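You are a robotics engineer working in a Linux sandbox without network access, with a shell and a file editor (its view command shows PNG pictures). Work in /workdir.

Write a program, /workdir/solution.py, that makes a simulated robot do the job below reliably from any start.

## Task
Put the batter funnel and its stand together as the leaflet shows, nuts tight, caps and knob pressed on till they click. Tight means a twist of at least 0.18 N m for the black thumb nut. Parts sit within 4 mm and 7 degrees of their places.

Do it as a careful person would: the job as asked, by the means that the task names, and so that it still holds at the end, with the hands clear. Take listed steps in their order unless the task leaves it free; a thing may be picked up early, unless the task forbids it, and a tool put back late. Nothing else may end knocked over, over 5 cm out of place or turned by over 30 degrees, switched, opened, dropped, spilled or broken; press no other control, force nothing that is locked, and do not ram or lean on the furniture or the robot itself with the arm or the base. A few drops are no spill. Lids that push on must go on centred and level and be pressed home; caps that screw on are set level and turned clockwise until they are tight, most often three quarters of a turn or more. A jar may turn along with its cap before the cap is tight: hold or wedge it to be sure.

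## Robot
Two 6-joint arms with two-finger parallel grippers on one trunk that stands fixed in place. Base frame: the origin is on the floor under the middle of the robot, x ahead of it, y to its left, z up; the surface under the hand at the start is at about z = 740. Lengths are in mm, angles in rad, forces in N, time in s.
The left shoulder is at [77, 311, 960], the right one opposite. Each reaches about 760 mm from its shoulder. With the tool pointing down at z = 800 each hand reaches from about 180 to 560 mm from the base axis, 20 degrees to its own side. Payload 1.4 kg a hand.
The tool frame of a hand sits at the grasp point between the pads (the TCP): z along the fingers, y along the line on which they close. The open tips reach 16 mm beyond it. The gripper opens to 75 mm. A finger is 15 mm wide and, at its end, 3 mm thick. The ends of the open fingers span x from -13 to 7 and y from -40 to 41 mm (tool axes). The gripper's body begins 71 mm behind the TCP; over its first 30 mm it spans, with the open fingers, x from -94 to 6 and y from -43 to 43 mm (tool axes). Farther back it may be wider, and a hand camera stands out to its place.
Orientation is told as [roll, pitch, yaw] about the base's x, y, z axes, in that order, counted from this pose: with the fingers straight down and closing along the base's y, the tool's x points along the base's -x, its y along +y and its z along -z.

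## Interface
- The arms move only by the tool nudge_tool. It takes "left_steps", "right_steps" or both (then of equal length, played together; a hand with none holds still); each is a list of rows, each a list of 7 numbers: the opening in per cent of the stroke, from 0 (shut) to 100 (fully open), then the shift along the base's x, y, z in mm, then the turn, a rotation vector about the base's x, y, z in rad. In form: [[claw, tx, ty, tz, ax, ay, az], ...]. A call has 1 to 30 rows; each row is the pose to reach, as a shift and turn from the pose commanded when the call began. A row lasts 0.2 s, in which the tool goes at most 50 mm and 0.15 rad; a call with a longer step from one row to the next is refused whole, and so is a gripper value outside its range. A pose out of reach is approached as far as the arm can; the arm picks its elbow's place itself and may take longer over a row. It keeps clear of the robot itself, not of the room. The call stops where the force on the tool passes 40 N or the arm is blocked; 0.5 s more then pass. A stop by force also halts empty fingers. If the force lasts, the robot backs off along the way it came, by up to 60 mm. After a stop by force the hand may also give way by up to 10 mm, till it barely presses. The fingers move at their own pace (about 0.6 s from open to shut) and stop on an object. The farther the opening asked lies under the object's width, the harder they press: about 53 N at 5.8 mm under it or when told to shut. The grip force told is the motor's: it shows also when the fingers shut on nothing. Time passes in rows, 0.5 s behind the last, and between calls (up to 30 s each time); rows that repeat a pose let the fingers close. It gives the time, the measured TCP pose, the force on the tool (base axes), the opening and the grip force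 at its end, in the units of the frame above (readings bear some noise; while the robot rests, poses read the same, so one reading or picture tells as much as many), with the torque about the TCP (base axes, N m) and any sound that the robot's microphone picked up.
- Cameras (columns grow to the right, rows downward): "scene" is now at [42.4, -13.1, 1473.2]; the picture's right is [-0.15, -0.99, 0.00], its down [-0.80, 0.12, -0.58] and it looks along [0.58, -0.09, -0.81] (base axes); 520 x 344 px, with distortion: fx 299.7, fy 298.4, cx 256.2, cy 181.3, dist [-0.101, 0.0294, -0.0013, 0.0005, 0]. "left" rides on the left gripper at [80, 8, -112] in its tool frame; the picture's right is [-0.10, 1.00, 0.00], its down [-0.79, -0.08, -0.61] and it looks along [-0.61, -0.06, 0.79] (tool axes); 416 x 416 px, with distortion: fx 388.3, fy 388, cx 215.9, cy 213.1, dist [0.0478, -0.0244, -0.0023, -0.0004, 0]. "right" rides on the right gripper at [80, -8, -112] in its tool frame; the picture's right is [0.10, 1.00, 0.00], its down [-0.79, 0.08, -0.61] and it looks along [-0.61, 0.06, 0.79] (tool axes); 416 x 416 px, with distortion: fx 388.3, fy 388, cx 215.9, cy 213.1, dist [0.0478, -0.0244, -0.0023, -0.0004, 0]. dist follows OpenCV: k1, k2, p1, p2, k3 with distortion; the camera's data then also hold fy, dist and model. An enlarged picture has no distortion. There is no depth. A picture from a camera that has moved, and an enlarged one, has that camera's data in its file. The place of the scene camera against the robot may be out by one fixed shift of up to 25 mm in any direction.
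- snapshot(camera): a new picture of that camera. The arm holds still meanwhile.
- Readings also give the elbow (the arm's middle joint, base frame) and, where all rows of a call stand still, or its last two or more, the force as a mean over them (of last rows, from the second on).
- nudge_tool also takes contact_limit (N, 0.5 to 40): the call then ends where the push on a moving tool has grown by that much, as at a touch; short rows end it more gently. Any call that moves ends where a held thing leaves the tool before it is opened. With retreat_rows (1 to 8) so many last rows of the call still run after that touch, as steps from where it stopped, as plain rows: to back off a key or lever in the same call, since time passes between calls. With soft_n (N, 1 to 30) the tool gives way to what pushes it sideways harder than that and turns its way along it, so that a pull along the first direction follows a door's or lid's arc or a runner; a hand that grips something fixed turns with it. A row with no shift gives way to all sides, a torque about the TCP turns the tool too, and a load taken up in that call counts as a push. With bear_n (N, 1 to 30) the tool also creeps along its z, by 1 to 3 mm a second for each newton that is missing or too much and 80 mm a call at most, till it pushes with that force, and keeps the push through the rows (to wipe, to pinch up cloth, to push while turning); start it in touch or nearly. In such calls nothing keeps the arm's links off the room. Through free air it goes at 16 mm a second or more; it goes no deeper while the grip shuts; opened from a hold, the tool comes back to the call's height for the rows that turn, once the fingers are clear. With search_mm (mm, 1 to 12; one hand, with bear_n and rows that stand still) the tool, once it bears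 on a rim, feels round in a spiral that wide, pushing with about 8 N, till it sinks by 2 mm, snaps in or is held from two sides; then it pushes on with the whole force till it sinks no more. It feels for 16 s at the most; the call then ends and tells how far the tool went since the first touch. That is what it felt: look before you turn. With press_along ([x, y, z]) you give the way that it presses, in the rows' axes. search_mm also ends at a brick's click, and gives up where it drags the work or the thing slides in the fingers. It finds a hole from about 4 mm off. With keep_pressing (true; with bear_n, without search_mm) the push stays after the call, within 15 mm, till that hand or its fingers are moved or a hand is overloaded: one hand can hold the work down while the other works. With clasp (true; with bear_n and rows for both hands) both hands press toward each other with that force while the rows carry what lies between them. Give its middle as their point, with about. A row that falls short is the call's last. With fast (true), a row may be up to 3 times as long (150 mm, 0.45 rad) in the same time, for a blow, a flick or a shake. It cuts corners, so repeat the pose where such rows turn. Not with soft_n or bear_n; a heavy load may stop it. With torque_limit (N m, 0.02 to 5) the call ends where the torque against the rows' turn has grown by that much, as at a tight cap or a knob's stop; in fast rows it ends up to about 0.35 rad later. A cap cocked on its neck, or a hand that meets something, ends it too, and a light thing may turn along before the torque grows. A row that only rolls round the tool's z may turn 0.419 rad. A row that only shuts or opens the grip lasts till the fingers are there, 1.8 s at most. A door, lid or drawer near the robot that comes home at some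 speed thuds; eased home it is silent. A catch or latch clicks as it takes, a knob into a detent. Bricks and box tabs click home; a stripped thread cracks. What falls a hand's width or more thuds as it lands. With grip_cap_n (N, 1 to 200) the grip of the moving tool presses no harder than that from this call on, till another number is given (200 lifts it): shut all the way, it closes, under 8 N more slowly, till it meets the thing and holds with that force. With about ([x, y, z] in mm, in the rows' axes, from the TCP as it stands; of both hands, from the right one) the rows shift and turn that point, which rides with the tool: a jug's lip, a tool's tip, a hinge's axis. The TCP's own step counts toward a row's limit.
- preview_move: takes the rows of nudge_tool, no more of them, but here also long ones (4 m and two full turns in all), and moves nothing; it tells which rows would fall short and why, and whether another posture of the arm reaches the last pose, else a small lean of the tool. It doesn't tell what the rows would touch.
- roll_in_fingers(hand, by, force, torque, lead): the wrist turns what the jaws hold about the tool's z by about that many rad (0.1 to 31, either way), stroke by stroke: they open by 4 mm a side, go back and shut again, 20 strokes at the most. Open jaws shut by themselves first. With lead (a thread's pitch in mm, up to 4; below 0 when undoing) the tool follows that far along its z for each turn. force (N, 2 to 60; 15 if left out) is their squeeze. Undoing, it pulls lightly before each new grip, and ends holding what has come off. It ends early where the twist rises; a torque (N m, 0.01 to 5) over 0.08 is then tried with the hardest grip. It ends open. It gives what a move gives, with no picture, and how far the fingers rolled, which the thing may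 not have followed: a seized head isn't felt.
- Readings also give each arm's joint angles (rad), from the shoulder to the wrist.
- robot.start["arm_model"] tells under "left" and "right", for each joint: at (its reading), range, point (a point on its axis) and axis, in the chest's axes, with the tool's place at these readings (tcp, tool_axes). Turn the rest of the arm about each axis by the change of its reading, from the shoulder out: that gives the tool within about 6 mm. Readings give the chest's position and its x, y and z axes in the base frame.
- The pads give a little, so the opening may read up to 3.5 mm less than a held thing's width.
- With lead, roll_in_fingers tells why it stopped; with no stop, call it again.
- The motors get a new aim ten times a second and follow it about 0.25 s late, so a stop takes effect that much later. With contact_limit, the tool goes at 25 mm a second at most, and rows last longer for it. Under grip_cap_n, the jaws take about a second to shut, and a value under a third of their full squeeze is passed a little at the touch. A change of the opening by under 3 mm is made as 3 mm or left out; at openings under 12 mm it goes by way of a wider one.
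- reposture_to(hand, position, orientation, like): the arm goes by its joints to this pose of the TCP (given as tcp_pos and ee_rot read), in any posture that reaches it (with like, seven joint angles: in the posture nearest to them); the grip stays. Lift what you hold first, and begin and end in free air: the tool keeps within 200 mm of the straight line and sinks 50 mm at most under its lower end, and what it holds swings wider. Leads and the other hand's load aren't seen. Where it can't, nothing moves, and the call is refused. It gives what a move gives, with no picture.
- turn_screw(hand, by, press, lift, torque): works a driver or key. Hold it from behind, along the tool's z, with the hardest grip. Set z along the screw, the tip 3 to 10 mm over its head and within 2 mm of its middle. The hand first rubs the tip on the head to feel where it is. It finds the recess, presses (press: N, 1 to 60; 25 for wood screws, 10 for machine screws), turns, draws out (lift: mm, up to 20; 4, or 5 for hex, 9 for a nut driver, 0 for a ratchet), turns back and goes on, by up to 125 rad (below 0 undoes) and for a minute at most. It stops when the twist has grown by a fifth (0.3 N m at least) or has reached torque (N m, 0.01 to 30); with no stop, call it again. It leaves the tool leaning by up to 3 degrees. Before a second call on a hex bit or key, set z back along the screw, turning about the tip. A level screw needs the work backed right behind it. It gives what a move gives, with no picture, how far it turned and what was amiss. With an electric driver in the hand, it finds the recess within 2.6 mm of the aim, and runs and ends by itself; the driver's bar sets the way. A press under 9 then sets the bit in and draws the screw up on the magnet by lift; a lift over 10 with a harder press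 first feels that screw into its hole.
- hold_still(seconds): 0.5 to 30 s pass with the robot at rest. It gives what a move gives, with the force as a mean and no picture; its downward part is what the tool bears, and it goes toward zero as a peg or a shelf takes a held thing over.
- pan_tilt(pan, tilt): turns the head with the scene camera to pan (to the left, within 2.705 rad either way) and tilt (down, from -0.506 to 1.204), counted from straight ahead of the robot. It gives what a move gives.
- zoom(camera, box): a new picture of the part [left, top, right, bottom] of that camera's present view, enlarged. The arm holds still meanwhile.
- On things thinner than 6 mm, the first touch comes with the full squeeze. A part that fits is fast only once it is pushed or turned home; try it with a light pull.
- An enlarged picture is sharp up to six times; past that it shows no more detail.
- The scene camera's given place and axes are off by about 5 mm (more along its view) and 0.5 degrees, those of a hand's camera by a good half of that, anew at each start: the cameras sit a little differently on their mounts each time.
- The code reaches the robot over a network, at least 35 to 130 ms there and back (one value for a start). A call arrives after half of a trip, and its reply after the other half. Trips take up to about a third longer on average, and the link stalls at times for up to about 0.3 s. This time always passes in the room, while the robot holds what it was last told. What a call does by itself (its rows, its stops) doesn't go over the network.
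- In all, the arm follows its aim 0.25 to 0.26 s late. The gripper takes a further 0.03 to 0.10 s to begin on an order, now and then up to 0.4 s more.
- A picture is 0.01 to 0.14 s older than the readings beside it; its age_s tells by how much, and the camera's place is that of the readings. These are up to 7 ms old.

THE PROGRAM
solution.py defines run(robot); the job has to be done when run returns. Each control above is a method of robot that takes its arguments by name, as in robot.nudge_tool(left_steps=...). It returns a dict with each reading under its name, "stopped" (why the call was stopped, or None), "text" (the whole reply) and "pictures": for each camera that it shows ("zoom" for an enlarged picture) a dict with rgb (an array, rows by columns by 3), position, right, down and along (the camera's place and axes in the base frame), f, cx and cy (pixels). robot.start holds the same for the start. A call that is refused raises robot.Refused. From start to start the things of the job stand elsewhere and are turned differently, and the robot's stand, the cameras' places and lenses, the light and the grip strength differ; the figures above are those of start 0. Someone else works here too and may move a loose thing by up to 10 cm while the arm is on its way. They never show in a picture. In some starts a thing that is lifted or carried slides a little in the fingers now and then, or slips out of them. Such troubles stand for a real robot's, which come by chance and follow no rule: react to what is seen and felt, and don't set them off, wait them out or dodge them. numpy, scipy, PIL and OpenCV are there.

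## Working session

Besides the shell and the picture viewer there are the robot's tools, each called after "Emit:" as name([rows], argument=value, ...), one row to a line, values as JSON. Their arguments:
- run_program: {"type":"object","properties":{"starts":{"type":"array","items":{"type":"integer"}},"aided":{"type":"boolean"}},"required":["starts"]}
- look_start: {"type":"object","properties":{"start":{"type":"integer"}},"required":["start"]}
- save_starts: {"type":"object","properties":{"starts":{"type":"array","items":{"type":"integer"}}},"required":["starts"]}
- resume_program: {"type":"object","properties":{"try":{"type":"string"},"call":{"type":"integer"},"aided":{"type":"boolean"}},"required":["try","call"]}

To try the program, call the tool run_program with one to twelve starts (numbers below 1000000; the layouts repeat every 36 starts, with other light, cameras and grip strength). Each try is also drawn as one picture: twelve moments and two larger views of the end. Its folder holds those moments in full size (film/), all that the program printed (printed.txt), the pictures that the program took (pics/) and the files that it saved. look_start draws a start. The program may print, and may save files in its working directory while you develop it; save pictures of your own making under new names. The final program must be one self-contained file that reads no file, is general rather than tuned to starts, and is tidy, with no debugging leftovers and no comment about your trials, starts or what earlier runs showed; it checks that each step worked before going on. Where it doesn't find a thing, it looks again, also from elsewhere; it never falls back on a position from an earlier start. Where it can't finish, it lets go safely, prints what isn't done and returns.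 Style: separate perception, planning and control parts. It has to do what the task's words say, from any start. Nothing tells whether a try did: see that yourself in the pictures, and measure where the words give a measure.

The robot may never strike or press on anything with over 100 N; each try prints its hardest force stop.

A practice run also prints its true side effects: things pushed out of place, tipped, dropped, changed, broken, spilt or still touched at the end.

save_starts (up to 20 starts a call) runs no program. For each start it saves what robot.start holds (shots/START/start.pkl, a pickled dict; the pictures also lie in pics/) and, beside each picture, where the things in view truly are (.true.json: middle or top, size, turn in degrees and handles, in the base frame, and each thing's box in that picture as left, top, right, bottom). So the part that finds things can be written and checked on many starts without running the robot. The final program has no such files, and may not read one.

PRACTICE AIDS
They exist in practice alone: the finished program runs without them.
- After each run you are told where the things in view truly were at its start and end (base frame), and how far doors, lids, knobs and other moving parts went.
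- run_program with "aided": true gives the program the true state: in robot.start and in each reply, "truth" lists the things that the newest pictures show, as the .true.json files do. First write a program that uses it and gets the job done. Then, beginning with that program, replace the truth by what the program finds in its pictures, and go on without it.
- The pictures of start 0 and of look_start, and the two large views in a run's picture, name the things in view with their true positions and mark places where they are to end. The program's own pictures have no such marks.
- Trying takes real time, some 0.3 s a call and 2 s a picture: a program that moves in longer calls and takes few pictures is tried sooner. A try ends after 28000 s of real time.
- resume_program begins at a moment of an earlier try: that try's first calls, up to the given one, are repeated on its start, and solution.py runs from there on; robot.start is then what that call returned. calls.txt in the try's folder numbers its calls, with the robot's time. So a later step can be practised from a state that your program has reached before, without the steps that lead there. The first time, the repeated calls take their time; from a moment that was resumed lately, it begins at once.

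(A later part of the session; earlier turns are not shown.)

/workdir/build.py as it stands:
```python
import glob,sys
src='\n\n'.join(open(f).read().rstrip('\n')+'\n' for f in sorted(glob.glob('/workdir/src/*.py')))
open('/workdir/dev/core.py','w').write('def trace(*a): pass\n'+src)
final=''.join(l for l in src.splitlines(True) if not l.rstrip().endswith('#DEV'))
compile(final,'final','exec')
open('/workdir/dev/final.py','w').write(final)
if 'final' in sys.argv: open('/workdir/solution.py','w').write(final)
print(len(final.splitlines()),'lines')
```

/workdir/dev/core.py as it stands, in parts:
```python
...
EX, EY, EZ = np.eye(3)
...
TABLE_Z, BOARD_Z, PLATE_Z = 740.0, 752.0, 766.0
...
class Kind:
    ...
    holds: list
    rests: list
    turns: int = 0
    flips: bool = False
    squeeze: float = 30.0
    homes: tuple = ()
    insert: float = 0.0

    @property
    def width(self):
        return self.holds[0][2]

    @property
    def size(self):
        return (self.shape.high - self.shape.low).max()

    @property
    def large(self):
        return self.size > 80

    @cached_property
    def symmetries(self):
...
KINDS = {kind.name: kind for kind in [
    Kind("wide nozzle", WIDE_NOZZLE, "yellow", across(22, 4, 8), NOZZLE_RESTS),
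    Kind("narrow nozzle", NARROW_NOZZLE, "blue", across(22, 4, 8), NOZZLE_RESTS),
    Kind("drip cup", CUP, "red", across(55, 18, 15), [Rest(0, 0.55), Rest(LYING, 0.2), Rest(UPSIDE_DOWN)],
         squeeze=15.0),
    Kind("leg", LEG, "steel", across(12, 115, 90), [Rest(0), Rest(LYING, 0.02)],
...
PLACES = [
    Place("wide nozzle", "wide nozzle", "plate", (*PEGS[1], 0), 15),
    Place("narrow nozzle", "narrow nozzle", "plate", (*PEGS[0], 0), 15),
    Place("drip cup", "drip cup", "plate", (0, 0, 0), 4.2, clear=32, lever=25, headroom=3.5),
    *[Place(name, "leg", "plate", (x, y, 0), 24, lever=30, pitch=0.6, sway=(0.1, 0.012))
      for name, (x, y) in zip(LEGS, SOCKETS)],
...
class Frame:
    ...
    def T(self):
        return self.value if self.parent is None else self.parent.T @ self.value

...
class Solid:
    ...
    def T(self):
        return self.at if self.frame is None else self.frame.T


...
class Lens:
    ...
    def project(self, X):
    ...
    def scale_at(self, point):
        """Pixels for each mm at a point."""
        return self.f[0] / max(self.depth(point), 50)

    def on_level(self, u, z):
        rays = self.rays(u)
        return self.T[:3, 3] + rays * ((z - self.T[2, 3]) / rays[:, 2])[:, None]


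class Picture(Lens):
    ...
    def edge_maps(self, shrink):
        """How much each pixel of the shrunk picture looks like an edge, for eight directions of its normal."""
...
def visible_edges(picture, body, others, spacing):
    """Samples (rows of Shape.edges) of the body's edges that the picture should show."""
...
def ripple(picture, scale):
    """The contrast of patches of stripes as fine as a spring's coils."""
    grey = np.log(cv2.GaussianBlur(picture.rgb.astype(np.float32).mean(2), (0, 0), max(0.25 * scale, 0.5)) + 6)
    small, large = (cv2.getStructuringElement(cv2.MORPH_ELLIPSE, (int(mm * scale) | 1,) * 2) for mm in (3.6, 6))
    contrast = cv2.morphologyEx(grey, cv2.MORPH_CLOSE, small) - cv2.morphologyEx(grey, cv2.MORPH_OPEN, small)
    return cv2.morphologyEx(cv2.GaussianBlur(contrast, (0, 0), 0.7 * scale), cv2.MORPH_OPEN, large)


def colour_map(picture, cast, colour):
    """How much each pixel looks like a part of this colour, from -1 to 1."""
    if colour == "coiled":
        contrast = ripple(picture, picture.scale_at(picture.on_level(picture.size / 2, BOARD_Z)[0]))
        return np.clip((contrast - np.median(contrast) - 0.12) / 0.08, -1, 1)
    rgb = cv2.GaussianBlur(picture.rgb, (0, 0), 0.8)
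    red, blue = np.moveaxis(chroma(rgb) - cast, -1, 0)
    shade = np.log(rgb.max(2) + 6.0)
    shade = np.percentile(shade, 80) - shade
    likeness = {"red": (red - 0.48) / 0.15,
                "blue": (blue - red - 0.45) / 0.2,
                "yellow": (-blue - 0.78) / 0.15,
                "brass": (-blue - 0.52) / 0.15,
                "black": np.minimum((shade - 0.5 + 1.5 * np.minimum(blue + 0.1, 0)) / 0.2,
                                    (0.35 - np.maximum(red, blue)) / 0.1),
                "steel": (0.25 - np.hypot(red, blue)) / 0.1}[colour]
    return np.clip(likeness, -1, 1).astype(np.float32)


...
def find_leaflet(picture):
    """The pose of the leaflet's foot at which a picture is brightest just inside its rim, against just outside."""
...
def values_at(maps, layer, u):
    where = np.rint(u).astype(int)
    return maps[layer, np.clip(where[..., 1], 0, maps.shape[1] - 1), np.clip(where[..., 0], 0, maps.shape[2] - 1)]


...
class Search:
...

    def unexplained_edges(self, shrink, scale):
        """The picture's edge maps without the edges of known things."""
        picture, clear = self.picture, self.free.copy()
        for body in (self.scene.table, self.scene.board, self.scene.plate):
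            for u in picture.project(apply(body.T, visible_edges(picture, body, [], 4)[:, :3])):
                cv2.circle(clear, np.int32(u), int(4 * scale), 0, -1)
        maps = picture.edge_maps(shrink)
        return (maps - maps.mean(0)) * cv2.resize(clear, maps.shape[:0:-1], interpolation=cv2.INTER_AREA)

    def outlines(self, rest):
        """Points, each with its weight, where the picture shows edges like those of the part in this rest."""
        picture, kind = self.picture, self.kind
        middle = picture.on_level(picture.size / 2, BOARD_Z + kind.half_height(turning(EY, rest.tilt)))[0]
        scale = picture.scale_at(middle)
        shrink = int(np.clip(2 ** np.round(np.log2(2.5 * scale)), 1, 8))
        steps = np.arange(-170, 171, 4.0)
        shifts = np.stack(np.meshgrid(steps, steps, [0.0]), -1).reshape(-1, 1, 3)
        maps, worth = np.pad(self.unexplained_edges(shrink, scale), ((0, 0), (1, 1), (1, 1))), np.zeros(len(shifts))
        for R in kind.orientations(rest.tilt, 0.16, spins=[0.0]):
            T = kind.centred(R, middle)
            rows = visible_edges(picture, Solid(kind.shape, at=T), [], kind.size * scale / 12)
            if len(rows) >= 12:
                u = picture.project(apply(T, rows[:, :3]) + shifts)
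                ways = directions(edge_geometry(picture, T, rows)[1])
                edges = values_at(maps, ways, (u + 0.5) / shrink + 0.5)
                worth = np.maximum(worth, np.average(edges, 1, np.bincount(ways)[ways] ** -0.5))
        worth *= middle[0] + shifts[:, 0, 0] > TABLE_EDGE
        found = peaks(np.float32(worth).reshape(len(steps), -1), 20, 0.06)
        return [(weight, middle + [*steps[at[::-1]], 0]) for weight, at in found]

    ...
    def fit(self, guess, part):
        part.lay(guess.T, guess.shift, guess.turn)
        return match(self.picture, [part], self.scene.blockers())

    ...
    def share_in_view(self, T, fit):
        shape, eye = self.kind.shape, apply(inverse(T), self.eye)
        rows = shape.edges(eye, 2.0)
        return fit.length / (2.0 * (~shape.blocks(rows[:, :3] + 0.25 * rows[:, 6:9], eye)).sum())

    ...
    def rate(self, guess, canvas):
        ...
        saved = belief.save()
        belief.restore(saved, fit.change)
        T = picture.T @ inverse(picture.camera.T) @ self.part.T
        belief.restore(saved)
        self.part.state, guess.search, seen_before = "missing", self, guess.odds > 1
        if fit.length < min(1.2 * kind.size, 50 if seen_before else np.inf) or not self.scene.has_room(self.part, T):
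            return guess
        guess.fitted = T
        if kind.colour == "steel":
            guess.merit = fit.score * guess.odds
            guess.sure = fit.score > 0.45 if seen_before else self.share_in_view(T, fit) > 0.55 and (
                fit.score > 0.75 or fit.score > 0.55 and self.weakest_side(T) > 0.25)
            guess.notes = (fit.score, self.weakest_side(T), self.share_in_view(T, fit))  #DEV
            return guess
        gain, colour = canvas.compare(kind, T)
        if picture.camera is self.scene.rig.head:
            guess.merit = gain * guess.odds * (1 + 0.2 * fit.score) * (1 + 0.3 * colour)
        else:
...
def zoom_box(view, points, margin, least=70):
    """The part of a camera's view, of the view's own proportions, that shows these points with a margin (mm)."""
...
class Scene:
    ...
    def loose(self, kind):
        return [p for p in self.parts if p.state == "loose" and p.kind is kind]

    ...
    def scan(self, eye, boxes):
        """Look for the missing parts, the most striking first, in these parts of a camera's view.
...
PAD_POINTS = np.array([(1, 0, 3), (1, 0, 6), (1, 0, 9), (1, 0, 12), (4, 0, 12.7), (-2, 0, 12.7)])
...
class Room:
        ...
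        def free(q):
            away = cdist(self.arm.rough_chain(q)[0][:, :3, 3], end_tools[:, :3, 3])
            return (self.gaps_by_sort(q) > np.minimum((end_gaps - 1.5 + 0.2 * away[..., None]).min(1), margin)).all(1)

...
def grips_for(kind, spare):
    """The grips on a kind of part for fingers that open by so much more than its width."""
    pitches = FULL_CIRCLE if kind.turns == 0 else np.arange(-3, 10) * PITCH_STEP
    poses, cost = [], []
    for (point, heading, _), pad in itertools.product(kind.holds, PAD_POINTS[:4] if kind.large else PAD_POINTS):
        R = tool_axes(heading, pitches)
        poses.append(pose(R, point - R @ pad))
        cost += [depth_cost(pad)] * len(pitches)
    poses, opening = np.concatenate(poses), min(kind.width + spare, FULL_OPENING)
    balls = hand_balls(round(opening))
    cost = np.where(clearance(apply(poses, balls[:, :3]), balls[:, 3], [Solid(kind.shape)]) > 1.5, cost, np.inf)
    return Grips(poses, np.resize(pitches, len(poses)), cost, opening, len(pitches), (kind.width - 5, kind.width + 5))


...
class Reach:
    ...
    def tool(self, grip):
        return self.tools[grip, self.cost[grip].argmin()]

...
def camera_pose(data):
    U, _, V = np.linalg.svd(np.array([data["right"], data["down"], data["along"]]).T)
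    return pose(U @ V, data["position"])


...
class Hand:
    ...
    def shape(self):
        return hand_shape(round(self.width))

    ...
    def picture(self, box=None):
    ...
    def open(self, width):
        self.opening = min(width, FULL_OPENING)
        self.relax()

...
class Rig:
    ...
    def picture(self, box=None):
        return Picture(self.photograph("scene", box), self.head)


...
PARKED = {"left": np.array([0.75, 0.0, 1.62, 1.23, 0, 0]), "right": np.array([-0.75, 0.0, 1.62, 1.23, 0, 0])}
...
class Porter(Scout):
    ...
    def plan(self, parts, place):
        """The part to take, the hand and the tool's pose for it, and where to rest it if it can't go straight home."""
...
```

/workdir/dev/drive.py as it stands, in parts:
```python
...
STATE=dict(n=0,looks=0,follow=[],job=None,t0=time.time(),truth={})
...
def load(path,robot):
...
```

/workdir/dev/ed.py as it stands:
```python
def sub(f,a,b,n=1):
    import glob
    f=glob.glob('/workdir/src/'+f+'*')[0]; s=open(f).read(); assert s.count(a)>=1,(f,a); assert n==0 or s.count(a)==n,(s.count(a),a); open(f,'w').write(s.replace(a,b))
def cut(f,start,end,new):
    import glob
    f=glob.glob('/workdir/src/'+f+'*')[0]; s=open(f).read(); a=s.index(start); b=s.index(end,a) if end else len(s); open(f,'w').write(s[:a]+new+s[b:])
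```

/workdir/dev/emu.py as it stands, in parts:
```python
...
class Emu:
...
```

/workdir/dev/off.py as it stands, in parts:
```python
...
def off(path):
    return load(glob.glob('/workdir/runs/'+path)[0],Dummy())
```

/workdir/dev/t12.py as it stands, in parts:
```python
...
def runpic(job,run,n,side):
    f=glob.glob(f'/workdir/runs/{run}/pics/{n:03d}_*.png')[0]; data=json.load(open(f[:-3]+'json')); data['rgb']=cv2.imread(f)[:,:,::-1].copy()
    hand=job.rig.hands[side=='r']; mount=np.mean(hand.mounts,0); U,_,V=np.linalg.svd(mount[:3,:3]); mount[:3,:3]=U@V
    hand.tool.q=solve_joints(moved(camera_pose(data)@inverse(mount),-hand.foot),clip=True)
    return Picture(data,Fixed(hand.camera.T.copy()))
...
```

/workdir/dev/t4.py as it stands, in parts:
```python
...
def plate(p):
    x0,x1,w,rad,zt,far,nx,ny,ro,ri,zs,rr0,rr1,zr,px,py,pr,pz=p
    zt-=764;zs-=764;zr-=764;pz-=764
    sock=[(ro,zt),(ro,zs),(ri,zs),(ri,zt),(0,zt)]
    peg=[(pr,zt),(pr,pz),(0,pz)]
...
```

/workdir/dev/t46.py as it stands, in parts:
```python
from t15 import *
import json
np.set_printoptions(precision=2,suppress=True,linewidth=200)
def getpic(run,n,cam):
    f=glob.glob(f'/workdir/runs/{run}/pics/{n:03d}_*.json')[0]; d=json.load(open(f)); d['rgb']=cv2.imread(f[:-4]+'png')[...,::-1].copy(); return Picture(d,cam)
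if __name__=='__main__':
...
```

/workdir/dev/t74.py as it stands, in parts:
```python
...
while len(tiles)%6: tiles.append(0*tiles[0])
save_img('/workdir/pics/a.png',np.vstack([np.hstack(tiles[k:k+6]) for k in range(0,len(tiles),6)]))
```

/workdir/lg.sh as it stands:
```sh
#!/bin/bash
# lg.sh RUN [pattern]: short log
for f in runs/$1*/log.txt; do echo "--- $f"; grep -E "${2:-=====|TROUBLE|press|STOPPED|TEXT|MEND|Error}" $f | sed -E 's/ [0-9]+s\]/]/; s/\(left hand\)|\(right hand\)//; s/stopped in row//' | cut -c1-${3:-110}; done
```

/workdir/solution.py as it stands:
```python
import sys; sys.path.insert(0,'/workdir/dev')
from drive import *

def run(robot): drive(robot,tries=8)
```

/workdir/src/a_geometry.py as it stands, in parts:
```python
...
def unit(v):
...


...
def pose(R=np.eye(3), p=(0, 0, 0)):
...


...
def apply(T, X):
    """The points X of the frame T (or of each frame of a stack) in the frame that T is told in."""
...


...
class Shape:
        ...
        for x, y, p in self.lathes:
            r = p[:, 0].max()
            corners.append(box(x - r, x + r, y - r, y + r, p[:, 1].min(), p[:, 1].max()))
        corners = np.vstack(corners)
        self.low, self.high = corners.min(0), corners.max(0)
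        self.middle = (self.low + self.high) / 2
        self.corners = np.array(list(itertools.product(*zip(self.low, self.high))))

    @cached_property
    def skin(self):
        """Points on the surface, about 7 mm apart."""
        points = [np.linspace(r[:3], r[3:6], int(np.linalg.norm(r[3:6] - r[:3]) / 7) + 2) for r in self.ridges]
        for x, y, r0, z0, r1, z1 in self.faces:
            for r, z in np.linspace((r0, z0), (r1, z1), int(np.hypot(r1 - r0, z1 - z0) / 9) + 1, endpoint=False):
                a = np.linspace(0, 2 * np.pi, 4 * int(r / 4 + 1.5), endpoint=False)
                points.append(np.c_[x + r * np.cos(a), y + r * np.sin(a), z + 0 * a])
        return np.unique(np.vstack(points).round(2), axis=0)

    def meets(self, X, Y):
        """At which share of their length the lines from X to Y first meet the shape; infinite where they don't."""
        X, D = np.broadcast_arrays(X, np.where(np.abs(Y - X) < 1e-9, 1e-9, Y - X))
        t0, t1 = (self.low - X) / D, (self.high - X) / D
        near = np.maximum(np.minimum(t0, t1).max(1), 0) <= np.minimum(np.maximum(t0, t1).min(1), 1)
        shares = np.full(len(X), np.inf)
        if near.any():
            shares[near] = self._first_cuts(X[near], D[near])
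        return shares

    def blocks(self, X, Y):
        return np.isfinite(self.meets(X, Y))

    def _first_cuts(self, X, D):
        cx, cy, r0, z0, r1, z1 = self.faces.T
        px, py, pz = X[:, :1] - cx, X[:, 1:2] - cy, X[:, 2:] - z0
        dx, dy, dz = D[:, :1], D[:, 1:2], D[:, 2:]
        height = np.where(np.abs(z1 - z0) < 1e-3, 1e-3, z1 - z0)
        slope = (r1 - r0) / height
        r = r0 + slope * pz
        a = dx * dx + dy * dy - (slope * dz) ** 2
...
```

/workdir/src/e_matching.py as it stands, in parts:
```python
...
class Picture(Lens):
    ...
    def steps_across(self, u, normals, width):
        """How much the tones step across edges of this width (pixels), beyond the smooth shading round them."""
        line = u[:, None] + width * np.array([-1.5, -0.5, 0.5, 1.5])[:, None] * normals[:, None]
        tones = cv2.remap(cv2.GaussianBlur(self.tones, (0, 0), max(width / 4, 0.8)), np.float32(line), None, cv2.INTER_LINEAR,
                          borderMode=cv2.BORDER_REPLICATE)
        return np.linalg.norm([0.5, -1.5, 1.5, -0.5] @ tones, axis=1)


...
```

```bash
cd /workdir/dev && python3 - <<'E'
from ed import *
sub('e_','''        tones = cv2.remap(cv2.GaussianBlur(self.tones, (0, 0), max(width / 4, 0.8)), np.float32(line), None, cv2.INTER_LINEAR,
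                          borderMode=cv2.BORDER_REPLICATE)''','''        smooth = cv2.GaussianBlur(self.tones, (0, 0), max(width / 4, 0.8))
        tones = cv2.remap(smooth, np.float32(line), None, cv2.INTER_LINEAR, borderMode=cv2.BORDER_REPLICATE)''')
E
cd ..; python3 build.py; sed -n 1,110p src/e_matching.py; ./lg.sh 051_start30 'leg|TROUBLE' | grep -A28 '^\[480' | cut -c1-150; ls runs/051_start30/pics | grep png | sed -n '250,420p' | tr '\n' ' '
```

```text
3128 lines
# ======================================================================================
# Perception: fitting the edges of known shapes to a picture
# ======================================================================================


class Lens:
    """How a camera, in the place where it is believed to be, maps the world to pixels."""

    def __init__(self, data, camera):
        self.camera, self.T = camera, camera.T
        self.size = np.array(np.shape(data["rgb"])[1::-1])
        self.f = np.array([data["f"], data.get("fy", data["f"])])
        self.centre = np.array([data["cx"], data["cy"]])
        self.dist = np.array(data.get("dist", np.zeros(5)), float)

    def depth(self, X):
        return (np.asarray(X, float) - self.T[:3, 3]) @ self.T[:3, 2]

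    def project(self, X):
        P = (np.asarray(X, float) - self.T[:3, 3]) @ self.T[:3, :3]
        x, y = np.moveaxis(P[..., :2] / np.maximum(P[..., 2:], 1.0), -1, 0)
        if self.dist.any():
            k1, k2, p1, p2, k3 = self.dist
            r = np.minimum(x * x + y * y, 2.0)
            gain = 1 + r * (k1 + r * (k2 + r * k3))
            x, y = (x * gain + 2 * p1 * x * y + p2 * (r + 2 * x * x), y * gain + p1 * (r + 2 * y * y) + 2 * p2 * x * y)
        return np.stack([x, y], -1) * self.f + self.centre

    def inside(self, X, border=3):
        u = self.project(X)
        return (self.depth(X) > 20) & (u > border).all(-1) & (u < self.size - 1 - border).all(-1)

    def rays(self, u):
        lens = np.array([[self.f[0], 0, self.centre[0]], [0, self.f[1], self.centre[1]], [0, 0, 1]])
        flat = cv2.undistortPoints(np.asarray(u, float).reshape(-1, 1, 2), lens, self.dist)[:, 0]
        return unit(np.c_[flat, np.ones(len(flat))] @ self.T[:3, :3].T)

    def scale_at(self, point):
        """Pixels for each mm at a point."""
        return self.f[0] / max(self.depth(point), 50)

    def on_level(self, u, z):
        rays = self.rays(u)
        return self.T[:3, 3] + rays * ((z - self.T[2, 3]) / rays[:, 2])[:, None]


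class Picture(Lens):
    def __init__(self, data, camera):
        super().__init__(data, camera)
        self.rgb = np.asarray(data["rgb"])
        self.tones = (np.sqrt(self.rgb / np.float32(np.percentile(self.rgb, 98) + 20)) * 200).astype(np.float32)
        self.smooth = cv2.GaussianBlur(self.tones, (0, 0), 0.8)
        self._maps = {}

    def edge_maps(self, shrink):
        """How much each pixel of the shrunk picture looks like an edge, for eight directions of its normal."""
        if shrink not in self._maps:
            small = cv2.resize(self.smooth, None, fx=1 / shrink, fy=1 / shrink, interpolation=cv2.INTER_AREA)
            gx, gy = cv2.Sobel(small, cv2.CV_32F, 1, 0) / 8, cv2.Sobel(small, cv2.CV_32F, 0, 1) / 8
            xx, xy, yy = (gx * gx).sum(2), (gx * gy).sum(2), (gy * gy).sum(2)
            maps = []
            for a in np.arange(8, dtype=np.float32) * np.float32(np.pi / 8):
                across = np.maximum(np.cos(a) ** 2 * xx + np.sin(2 * a) * xy + np.sin(a) ** 2 * yy, 0)
                edge = np.maximum(np.sqrt(across) - 1.5 * np.sqrt(np.maximum(xx + yy - across, 0)), 0)
                maps.append(cv2.GaussianBlur(edge / (edge + 6), (0, 0), 0.9))
            self._maps[shrink] = np.array(maps)
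        return self._maps[shrink]

    def nearest_edges(self, u, normals, reach):
        """The offset of the likeliest edge along each normal, and a weight that is zero where there is none."""
        offsets = np.arange(-reach - 1.5, reach + 1.6, 0.5)
        profile = 0
        for aside in (-1.3, 0.0, 1.3):
            line = (u + aside * normals[:, ::-1] * [-1, 1])[:, None] + offsets[:, None] * normals[:, None]
            profile = profile + cv2.remap(self.smooth, line.astype(np.float32), None, cv2.INTER_CUBIC,
                                          borderMode=cv2.BORDER_REPLICATE) / 3
        slope = np.linalg.norm(profile[:, 4:] - profile[:, :-4], axis=2) / 2
        before, here, after = slope[:, :-2], slope[:, 1:-1], slope[:, 2:]
        offsets = offsets[3:-3]
        strength = np.where((here >= before) & (here > after) & (here > 1.5), here / (here + 6), 0)
        pick = np.arange(len(u)), (strength * np.exp(-0.5 * (offsets / (0.6 * reach)) ** 2)).argmax(1)
        fine = 0.25 * (before - after)[pick] / np.minimum((before - 2 * here + after)[pick], -1e-6)
        return offsets[pick[1]] + np.clip(fine, -0.5, 0.5), strength[pick]

    def steps_across(self, u, normals, width):
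        """How much the tones step across edges of this width (pixels), beyond the smooth shading round them."""
        line = u[:, None] + width * np.array([-1.5, -0.5, 0.5, 1.5])[:, None] * normals[:, None]
        smooth = cv2.GaussianBlur(self.tones, (0, 0), max(width / 4, 0.8))
        tones = cv2.remap(smooth, np.float32(line), None, cv2.INTER_LINEAR, borderMode=cv2.BORDER_REPLICATE)
        return np.linalg.norm([0.5, -1.5, 1.5, -0.5] @ tones, axis=1)


def unhidden(X, eye, bodies):
    """Which of the world points X are hidden from the eye by none of the bodies."""
    seen = np.ones(len(X), bool)
    if len(X):
        low, high = np.minimum(X.min(0), eye), np.maximum(X.max(0), eye)
        for body in bodies:
            corners = apply(body.T, body.shape.corners)
            if (corners.max(0) > low).all() and (corners.min(0) < high).all():
                back = inverse(body.T)
                seen[seen] = ~body.shape.blocks(apply(back, X[seen]), apply(back, eye))
    return seen


def visible_edges(picture, body, others, spacing):
    """Samples (rows of Shape.edges) of the body's edges that the picture should show."""
    T, eye = body.T, picture.T[:3, 3]
    own_eye = apply(inverse(T), eye)
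    rows = body.shape.edges(own_eye, spacing * np.linalg.norm(own_eye - body.shape.middle) / picture.f[0])
[480] TROUBLE left leg  6 : the held thing left the tool; the commanded pose is now the measured one
[485] look 203 head 0.98 s0.1 leg:0.98/175/0.1
[493] look 209 head 0.98 s0.1 leg:0.98/175/0.1
[505] ident 221 head leg no [123.5 268.3 828.5] [leg 0 e0.10 c0.00 g0.82 m0.09611]
[506] ident 222 head leg no [124.  385.7 828.9] [leg 1 e0.16 c0.00 g0.77 m0.1556]
[507] ident 223 head leg no [125.9 266.  828.4] [leg 3 e0.10 c0.00 g0.82 m0.1039]
[508] ident 224 head leg no [116.2 397.9 828.5] [leg 2 e0.44 c0.16 g0.83 m0.4449]
[526] ident 227 head leg no [130.7 529.  746.5] [leg 90 e0.42 c0.31 g0.85 m0.3993] [leg 90 e0.40 c0.00 g0.89 m
[527] ident 228 head leg no [234.7 403.1 745.3] [leg 91 e0.19 c0.00 g0.71 m0.1856]
[528] ident 229 head leg no [-128.6  -20.9  772.3] [leg 91 e0.73 c0.20 g1.00 m0.702] [leg 91 e0.71 c0.40 g1.00
[529] ident 230 head leg no
[533] ident 231 l leg no
[534] ident 232 l leg no
[535] ident 233 l leg OK [-115.9 -182.6  763.6] [leg 92 e0.56 c0.34 g0.98 m0.5394] [leg 89 e0.08 c0.00 g0.75 m
[535] plan leg left 6.12 30.0 26 1 True [124.2 326.  827.9] 0.0
[537] ident 234 l leg OK [125.4 329.  828. ] [leg 1 e0.89 c0.82 g0.65 m0.9285]
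[542] look 235 l 0.82 s4.9 leg:0.82/182/1.9
[550] look 236 l 0.72 s0.2 leg:0.72/155/0.2
[551] TROUBLE left leg  5 : the held thing left the tool; the commanded pose is now the measured one
[556] look 238 head 0.50 s3.1 leg:0.50/239/10.6
[563] look 244 head 0.53 s0.3 leg:0.53/240/0.2
[575] ident 256 head leg no [123.2 269.5 828.6] [leg 1 e0.08 c0.05 g0.81 m0.08094]
[576] ident 257 head leg no [122.8 327.  828.4] [leg 1 e0.10 c0.00 g0.78 m0.09649]
[577] ident 258 head leg no [124.8 384.2 828.9] [leg 1 e0.25 c0.13 g0.77 m0.2505]
[578] ident 259 head leg no [120.3 267.4 828.3] [leg 3 e0.10 c0.00 g0.81 m0.1013]
[579] ident 260 head leg no [118.7 314.3 827.8] [leg 5 e0.22 c0.00 g0.93 m0.2175]
[580] ident 261 head leg no [116.6 398.3 828.7] [leg 1 e0.42 c0.05 g0.82 m0.4172]
[597] ident 263 head leg no [125.2 509.5 748.9] [leg 92 e0.44 c0.00 g0.84 m0.421] [leg 91 e0.41 c0.19 g0.88 m0
[598] ident 264 head leg no [208.5 410.1 745.5] [leg 91 e0.12 c0.00 g0.83 m0.1127]
539_zoom.png 541_zoom.png 542_zoom.png 543_zoom.png 544_zoom.png 545_zoom.png 546_zoom.png 547_zoom.png 548_zoom.png 549_zoom.png 550_zoom.png 551_zoom.png 552_zoom.png 553_zoom.png 554_zoom.png 555_zoom.png 556_zoom.png 557_zoom.png 558_zoom.png 559_zoom.png 560_zoom.png 561_zoom.png 562_zoom.png 563_zoom.png 564_zoom.png 565_zoom.png 566_zoom.png 567_zoom.png 568_zoom.png 569_zoom.png 570_zoom.png 571_zoom.png 572_zoom.png 573_zoom.png 576_zoom.png 577_zoom.png 578_zoom.png 579_zoom.png 582_left.png 587_left.png 595_left.png 600_zoom.png 601_zoom.png 602_zoom.png 603_zoom.png 604_zoom.png 605_zoom.png 607_zoom.png 608_zoom.png 609_zoom.png 610_zoom.png 611_zoom.png 612_zoom.png 613_zoom.png 614_zoom.png 615_zoom.png 616_zoom.png 617_zoom.png 618_zoom.png 619_zoom.png 620_zoom.png 621_zoom.png 622_zoom.png 623_zoom.png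 624_zoom.png 625_zoom.png 626_zoom.png 627_zoom.png 628_zoom.png 629_zoom.png 630_zoom.png 631_zoom.png 632_zoom.png 633_zoom.png 634_zoom.png 635_zoom.png 636_zoom.png 637_zoom.png 638_zoom.png 639_zoom.png 640_zoom.png 641_zoom.png 642_zoom.png 644_zoom.png 645_zoom.png 646_zoom.png 649_zoom.png 650_zoom.png 651_zoom.png 653_zoom.png 655_zoom.png 656_zoom.png 657_zoom.png 658_zoom.png 659_zoom.png 660_zoom.png 661_zoom.png 662_zoom.png 663_zoom.png 664_zoom.png 665_zoom.png 666_zoom.png 667_zoom.png 668_zoom.png 669_zoom.png 671_zoom.png 673_zoom.png 674_zoom.png 675_zoom.png 676_zoom.png 677_zoom.png 678_zoom.png 679_zoom.png 680_zoom.png 683_left.png 684_zoom.png 685_zoom.png 686_zoom.png 687_zoom.png 688_zoom.png 689_zoom.png 691_zoom.png 692_zoom.png 693_zoom.png 694_zoom.png 695_zoom.png 696_zoom.png 697_zoom.png 698_zoom.png 699_zoom.png 700_zoom.png 701_zoom.png 702_zoom.png 703_zoom.png 704_zoom.png 705_zoom.png 706_zoom.png 707_zoom.png 708_zoom.png 709_zoom.png 710_zoom.png 711_zoom.png 712_zoom.png 713_zoom.png 714_zoom.png 715_zoom.png 716_zoom.png 717_zoom.png 718_zoom.png 719_zoom.png 720_zoom.png 721_zoom.png 722_zoom.png 723_zoom.png 724_zoom.png 725_zoom.png 726_zoom.png 727_zoom.png 728_zoom.png 731_zoom.png 732_zoom.png 733_zoom.png 734_zoom.png 735_zoom.png 737_zoom.png 738_zoom.png 739_zoom.png 742_zoom.png 744_zoom.png 745_zoom.png 746_zoom.png 
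```

```bash
cd /workdir && ls runs/051_start30/pics | grep png | tail -3; sed -n '575,610p' runs/051_start30/calls.txt | awk '{printf "%s:%s ",$1,$4}'; cat > dev/t61.py <<'E'
from t46 import *
import sys
run='051_start30'
def stands_out(picture):
    scale=picture.scale_at(picture.on_level(picture.size / 2, BOARD_Z)[0]); shrink=max(scale/0.5,1)
    small=cv2.resize(np.uint8(picture.tones.clip(0,255)),None,fx=1/shrink,fy=1/shrink,interpolation=cv2.INTER_AREA)
    ground=cv2.resize(cv2.medianBlur(small,int(44*scale/shrink)|1),tuple(picture.size),interpolation=cv2.INTER_LINEAR)
    return np.clip((np.linalg.norm(picture.smooth-ground,axis=2)-22)/12,-1,1)
job=off(run+'/ck/0551_t.pkl'); STATE['job']=job
ims=[]
for n in map(int,sys.argv[1:]):
    f=glob.glob(f'/workdir/runs/{run}/pics/{n:03d}_*.png')
    if not f: continue
    im=cv2.imread(f[0]); im=cv2.resize(im,(250,250)); cv2.putText(im,str(n),(4,20),0,.6,(255,255,0),2); ims.append(im)
while len(ims)%6: ims.append(0*ims[0])
cv2.imwrite('/workdir/pics/a.png',np.vstack([np.hstack(ims[i:i+6]) for i in range(0,len(ims),6)]))
E
cd dev; python3 t61.py $(seq 618 642) 644 645 646 649 650
```

```text
873_zoom.png
874_zoom.png
876_left.png
575:zoom 576:zoom 577:zoom 578:zoom 579:zoom 580:zoom 581:zoom 582:zoom 583:zoom 584:zoom 585:zoom 586:zoom 587:zoom 588:zoom 589:zoom 590:zoom 591:zoom 592:zoom 593:zoom 594:zoom 595:zoom 596:zoom 597:zoom 598:zoom 599:zoom 600:zoom 601:nudge_tool 602:nudge_tool 603:zoom 604:zoom 605:zoom 606:nudge_tool 607:zoom 608:nudge_tool 609:zoom 610:zoom 
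```

View /workdir/pics/a.png

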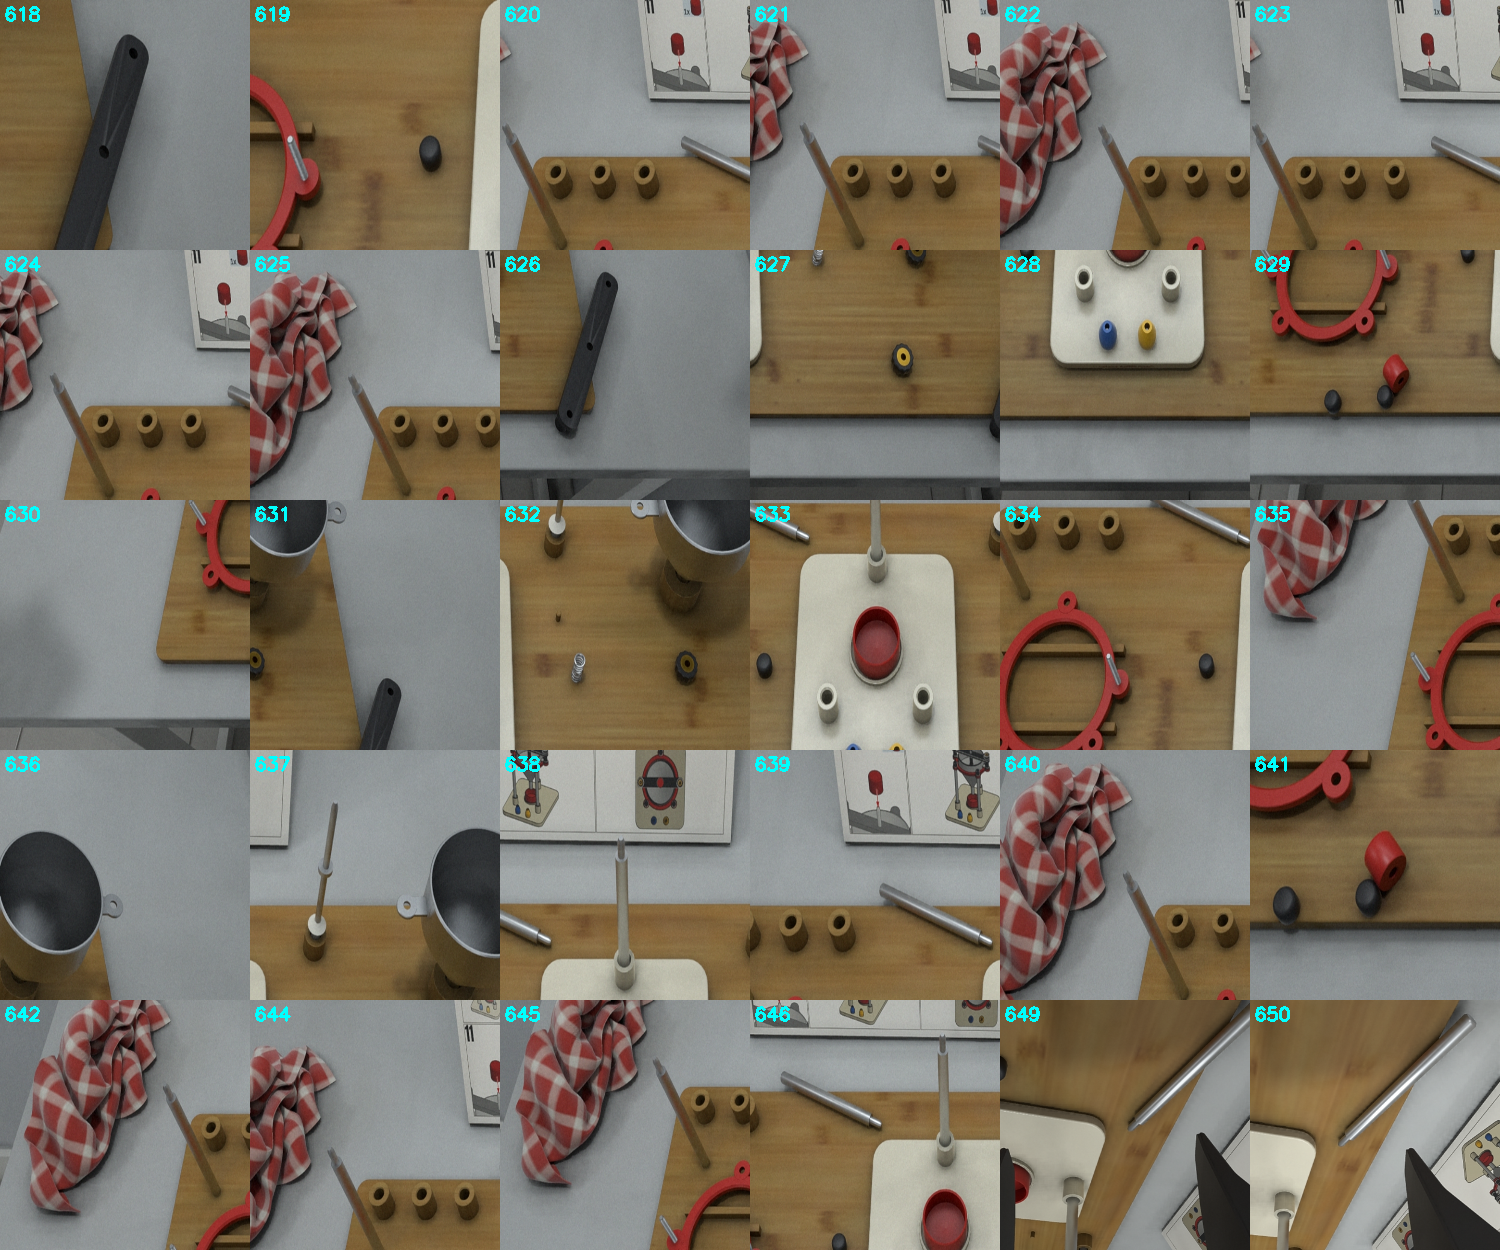

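```bash
cd /workdir/dev && cat > t61.py <<'E'
from t46 import *
import sys
run='051_start30'
def stands_out(picture,scale):
    shrink=max(scale/0.5,1)
    small=cv2.resize(np.uint8(picture.tones.clip(0,255)),None,fx=1/shrink,fy=1/shrink,interpolation=cv2.INTER_AREA)
    ground=cv2.resize(cv2.medianBlur(small,int(44*scale/shrink)|1),tuple(picture.size),interpolation=cv2.INTER_LINEAR)
    return np.clip((np.linalg.norm(picture.smooth-ground,axis=2)-22)/12,-1,1)
job=off(run+'/ck/0551_t.pkl'); STATE['job']=job
ims=[]
for n in map(int,sys.argv[1:]):
    f=glob.glob(f'/workdir/runs/{run}/pics/{n:03d}_*.json')
    if not f: continue
    d=json.load(open(f[0])); head=d['position'][2]>1400
    pic=getpic(run,n,job.rig.head); scale=pic.f[0]/((d['position'][2]-752)/-d['along'][2])
    m=stands_out(pic,scale)
    for im in (pic.rgb[...,::-1],np.uint8(np.dstack([m*127+128]*3))):
        im=cv2.resize(im,(250,250)); cv2.putText(im,f'{n} {scale:.1f}',(4,20),0,.6,(255,255,0),2); ims.append(im)
while len(ims)%6: ims.append(0*ims[0])
cv2.imwrite('/workdir/pics/a.png',np.vstack([np.hstack(ims[i:i+6]) for i in range(0,len(ims),6)]))
E
python3 t61.py 639 646 650 635 640 628 653 657 659 830 832 834; cat off.py | head -30; cat emu.py | head -50
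```

```text
from drive import *
import drive as D
class Dummy:
    Refused=Exception
def off(path):
    return load(glob.glob('/workdir/runs/'+path)[0],Dummy())
"""offline emulation of the head camera from saved 6x tiles"""
from off import *
NAMES={'stand leg':'leg','leg cap':'cap','steel batter funnel':'funnel','valve spring':'spring','valve bridge':'bridge','black thumb nut':'thumb nut','valve knob':'knob'}
class Emu:
    Refused=Exception
    def __init__(s,tiles,whole): s.tiles,s.whole=tiles,whole
    def snapshot(s,camera): return {'text':'','pictures':{camera:s.whole}}
    def zoom(s,camera,box):
        w=s.whole; K=np.array([[w['f'],0,w['cx']],[0,w['fy'],w['cy']],[0,0,1]])
        n=cv2.undistortPoints(np.array([[box[:2]],[box[2:]]],float),K,np.array(w['dist']))[:,0]
        f=520/(n[1,0]-n[0,0]); c=np.array([260,172])-n.mean(0)*f; d=dict(w,f=f,fy=f,cx=c[0],cy=c[1],dist=np.zeros(5))
        Kd=np.array([[f,0,c[0]],[0,f,c[1]],[0,0,1]]); out=np.zeros((344,520,3),np.float32); wt=np.zeros((344,520),np.float32)+1e-6
        for t in s.tiles:
            h,ww=t['rgb'].shape[:2]; Kt=np.array([[t['f'],0,t['cx']],[0,t.get('fy',t['f']),t['cy']],[0,0,1]])
            H=Kd@camera_pose(w)[:3,:3].T@camera_pose(t)[:3,:3]@np.linalg.inv(Kt)
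            m=np.minimum.outer(np.minimum(np.arange(h),np.arange(h)[::-1]),np.minimum(np.arange(ww),np.arange(ww)[::-1])).astype(np.float32)**3
            m=cv2.warpPerspective(m,H,(520,344))
            if m.max()>0:
                src=t['rgb'] if f>.6*t['f'] else cv2.GaussianBlur(t['rgb'],(0,0),.4*t['f']/f)
                out+=cv2.warpPerspective(src,H,(520,344),flags=cv2.INTER_CUBIC)*m[...,None]; wt+=m
        d['rgb']=np.where(wt[...,None]>1e-3,out/wt[...,None],np.median(w['rgb'],(0,1))).astype(np.uint8); return {'text':'','pictures':{'zoom':d}}
def case(n):
    job=off(f'020_start{n}/ck/*_survey.pkl'); tiles,things,whole=pickle.load(open(f'/workdir/runs/020_start{n}/mosaic.pkl','rb'))
    job.rig.robot=Emu(tiles,whole); ring=[t for t in things if t['name']=='carrier ring'][0]['centre']; O=np.array([ring[0]+22,ring[1]-310,0.])
    truth=[(NAMES.get(t['name'],t['name']),np.array(t['centre'])-O,t.get('tilt'),t['yaw']) for t in things if NAMES.get(t['name'],t['name']) in KINDS]
    return job,truth
CASES=[0,1,2,3,4,5,6,8,13,14,15,16]
```

View /workdir/pics/a.png

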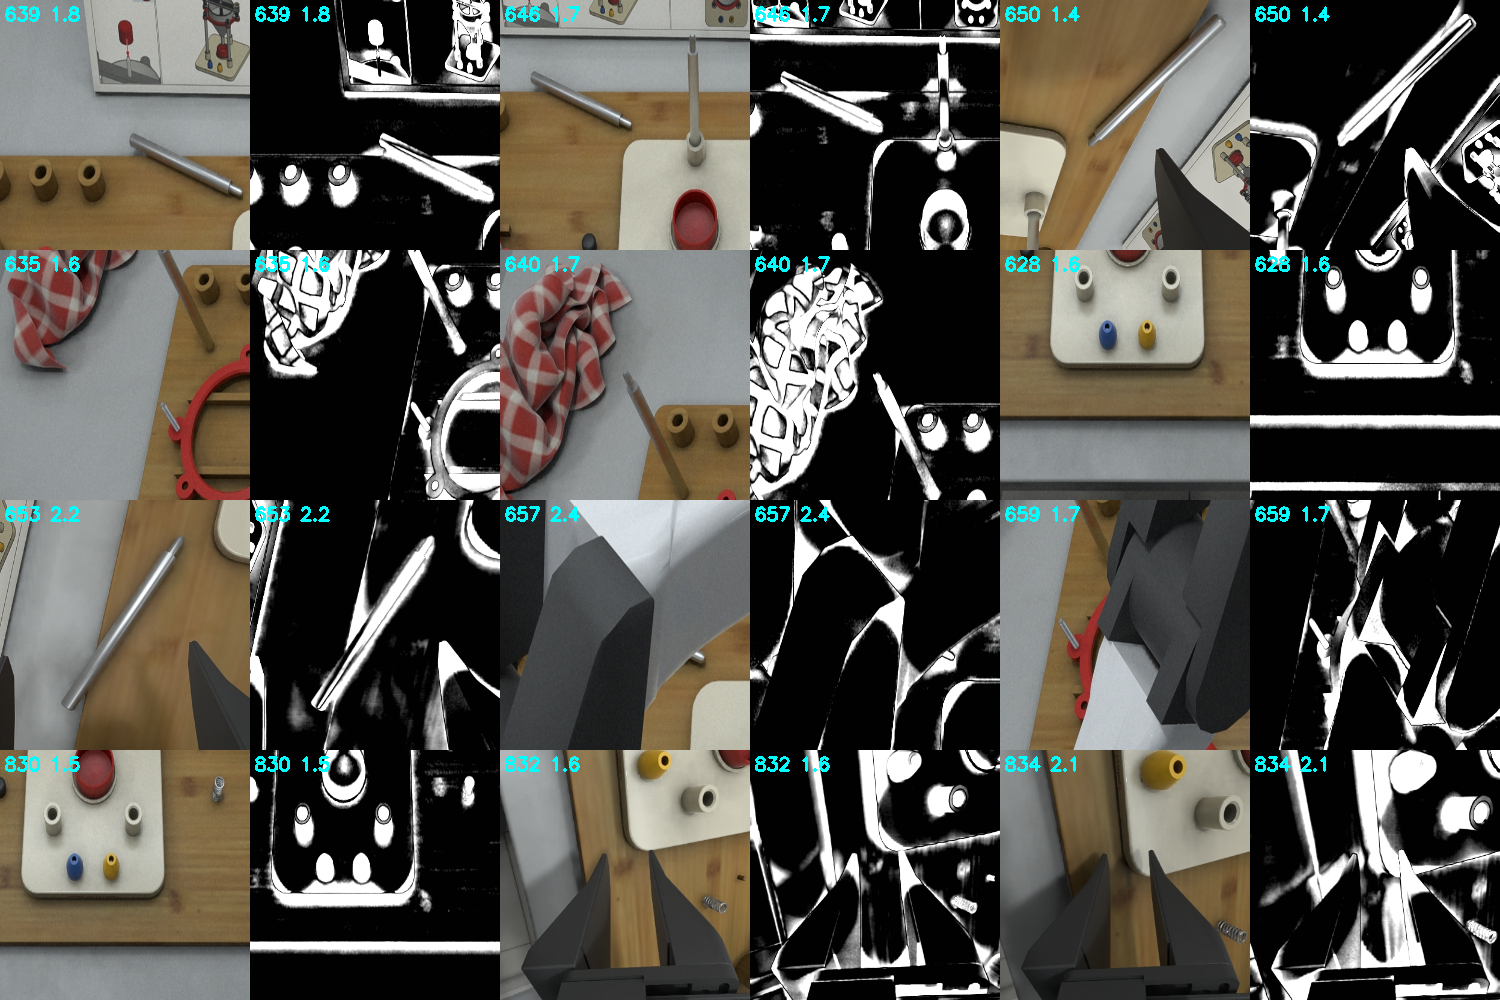

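```bash
cd /workdir/dev && cat > e4.py <<'E'
from ed import *
sub('b_','''    @cached_property
    def symmetries''','''    @property
    def slender(self):
        return self.large and not self.turns

    @cached_property
    def symmetries''')
sub('f_','''def colour_map(picture, cast, colour):
    """How much each pixel looks like a part of this colour, from -1 to 1."""
    if colour == "coiled":
        contrast = ripple(picture, picture.scale_at(picture.on_level(picture.size / 2, BOARD_Z)[0]))
        return np.clip((contrast - np.median(contrast) - 0.12) / 0.08, -1, 1)
''','''def standing_out(picture, scale):
    """How far each pixel's tones lie from those of most of its surroundings."""
    shrink = max(2 * scale, 1)
    small = cv2.resize(np.uint8(picture.tones.clip(0, 255)), None, None, 1 / shrink, 1 / shrink, cv2.INTER_AREA)
    ground = cv2.resize(cv2.medianBlur(small, int(44 * scale / shrink) | 1), tuple(picture.size))
    return cv2.GaussianBlur(np.linalg.norm(picture.smooth - ground, axis=2), (0, 0), scale)


def colour_map(picture, cast, colour):
    """How much each pixel looks like a part of this colour, from -1 to 1."""
    scale = picture.scale_at(picture.on_level(picture.size / 2, BOARD_Z)[0])
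    if colour == "steel":
        return np.clip((standing_out(picture, scale) - 20) / 10, -1, 1)
    if colour == "coiled":
        contrast = ripple(picture, scale)
        return np.clip((contrast - np.median(contrast) - 0.12) / 0.08, -1, 1)
''')
sub('f_','''(0.35 - np.maximum(red, blue)) / 0.1),
                "steel": (0.25 - np.hypot(red, blue)) / 0.1}[colour]''','''(0.35 - np.maximum(red, blue)) / 0.1)}[colour]''')
cut('f_','    def unexplained_edges','    def outlines','''    @cached_property
    def bare(self):
        """Where the picture shows neither known things nor the edges of table, board and plate."""
        picture, bare = self.picture, self.free.copy()
        for body in (self.scene.table, self.scene.board, self.scene.plate):
            for X in apply(body.T, visible_edges(picture, body, [], 4)[:, :3]):
                cv2.circle(bare, np.int32(picture.project(X)), int(4 * picture.scale_at(X)), 0, -1)
        return bare

    def unexplained_edges(self, shrink):
        maps = self.picture.edge_maps(shrink)
        return (maps - maps.mean(0)) * cv2.resize(self.bare, maps.shape[:0:-1], interpolation=cv2.INTER_AREA)

    def streak(self, T, shifts=0):
        """How much more the picture stands out along a slender part's axis than beside it, for each shift of it."""
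        axis = apply(T, np.linspace(0, self.kind.size, 14)[:, None] * EZ)
        aside = 15 * unit(np.cross(T[:3, 2], T[:3, 3] - self.eye))
        evidence = np.pad(np.maximum(self.colours, 0) * self.bare, 1)[None]
        on, left, right = (values_at(evidence, 0, self.picture.project(axis + side * aside + shifts) + 1).mean(-1)
                           for side in (0, 1, -1))
        return on - (left + right) / 2

''')
sub('f_','np.pad(self.unexplained_edges(shrink, scale), ((0, 0), (1, 1), (1, 1))), np.zeros(len(shifts))','np.pad(self.unexplained_edges(shrink), ((0, 0), (1, 1), (1, 1))), np.zeros(len(shifts))')
sub('f_','''                edges = values_at(maps, ways, (u + 0.5) / shrink + 0.5)
                worth = np.maximum(worth, np.average(edges, 1, np.bincount(ways)[ways] ** -0.5))''','''                edges = np.average(values_at(maps, ways, (u + 0.5) / shrink + 0.5), 1, np.bincount(ways)[ways] ** -0.5)
                worth = np.maximum(worth, edges + (0.3 * self.streak(T, shifts) if kind.slender else 0))''')
sub('f_','''        if kind.colour == "steel":
            guess.merit = fit.score * guess.odds''','''        if kind.slender and abs(T[2, 2]) < 0.7:
            streak = self.streak(T)
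            guess.merit, guess.sure = (fit.score + streak) / 2 * guess.odds, fit.score > 0.4 and streak > 0.4
            guess.notes = (fit.score, streak, self.share_in_view(T, fit))  #DEV
            return guess
        if kind.colour == "steel":
            guess.merit = fit.score * guess.odds''')
sub('h_','PAD_POINTS[:4] if kind.large else PAD_POINTS','PAD_POINTS[:4] if kind.turns else PAD_POINTS')
E
python3 e4.py; cd ..; python3 build.py; cd dev; cat > t62.py <<'E'
from emu import *
import json,time
np.set_printoptions(precision=1,suppress=True,linewidth=200)
run='051_start30'
def raw(n):
    f=glob.glob(f'/workdir/runs/{run}/pics/{n:03d}_*.json')[0]; d=json.load(open(f)); d['rgb']=cv2.imread(f[:-4]+'png')[...,::-1].copy(); return d
job=off(run+'/ck/0616_t.pkl'); STATE['job']=job; sc=job.scene
for h in job.rig.hands: h.tool.q=PARKED[h.side]
for p in sc.loose(KINDS['leg']): print('was',p.middle); p.state='missing'
job.rig.robot=Emu([raw(n) for n in range(620,647) if n!=643],job.rig.lens)
sc.leaflet.at=find_leaflet(Picture(job.rig.lens,job.rig.head)) if 0 else pose(p=[225,0,740])
view=job.rig.view()
middles = [(x, y, BOARD_Z) for x in (-125, 30, 185) for y in np.linspace(-470, 470, 5)]
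open('log.txt','w'); t=time.time()
sc.scan(job.rig,[zoom_box(view, middle, 100) for middle in middles]); print(time.time()-t)
for p in sc.loose(KINDS['leg']): print(p.middle,p.T[:3,2]*10)
print(job.plan(sc.loose(KINDS['leg']),PLACES[4]) is not None)
for p in sc.loose(KINDS['leg']): job.plan([p],PLACES[4])
E
python3 t62.py; cat log.txt
```

```text
3159 lines
was [139.9 159.2 756.8]
was [-119.  -194.5  755.3]
27.956056356430054
[ 19.8 364.  828.1] [ 0.2 -0.2 10. ]
[-194.4 -164.3  748.4] [ -0.1 -10.    0.5]
True
[616 712s] ident 278 head leg OK [ 19.9 364.  828.2] [leg 2 e0.89 c0.53 g0.83 m0.8892] [leg 89 e0.83 c0.59 g0.74 m0.6777]
[616 712s] ident 279 head leg no [-138.6   41.9  828.1] [leg 1 e0.46 c0.30 g1.01 m0.4597] [leg 92 e0.30 c0.14 g0.97 m0.2117]
[616 712s] ident 280 head leg no [-144.7  -79.9  828. ] [leg 1 e0.31 c0.04 g1.03 m0.3149]
[616 712s] ident 281 head leg no [-148.2   83.   827.9] [leg 2 e0.29 c0.00 g1.01 m0.2852] [leg 94 e0.40 c-0.06 g1.01 m0.1592]
[616 712s] ident 282 head leg OK [-196.8   58.3  747.2] [leg 92 e0.48 c1.00 g0.98 m0.7093] [leg 88 e0.15 c1.00 g0.99 m0.5497]
[616 712s] ident 283 head leg OK [-194.4 -164.3  748.4] [leg 87 e0.48 c1.00 g0.96 m0.7125] [leg 90 e0.45 c1.00 g0.99 m0.6977]
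[616 712s] plan leg left 6.12 29.0 26 1 True [ 19.8 364.  828.1] 2.0
[616 712s] plan leg left 6.12 29.0 26 1 True [ 19.8 364.  828.1] 2.0
[616 712s] plan leg right 8.62 27.0 26 1 True [-194.4 -164.3  748.4] 87.0
```

```bash
cd /workdir/dev && python3 -c "
import cv2,numpy as np
cv2.imwrite('../pics/a.png',np.hstack([cv2.imread(f'looks/{k}.jpg') for k in (278,282,283)]))"
```

```text
(no output)
```

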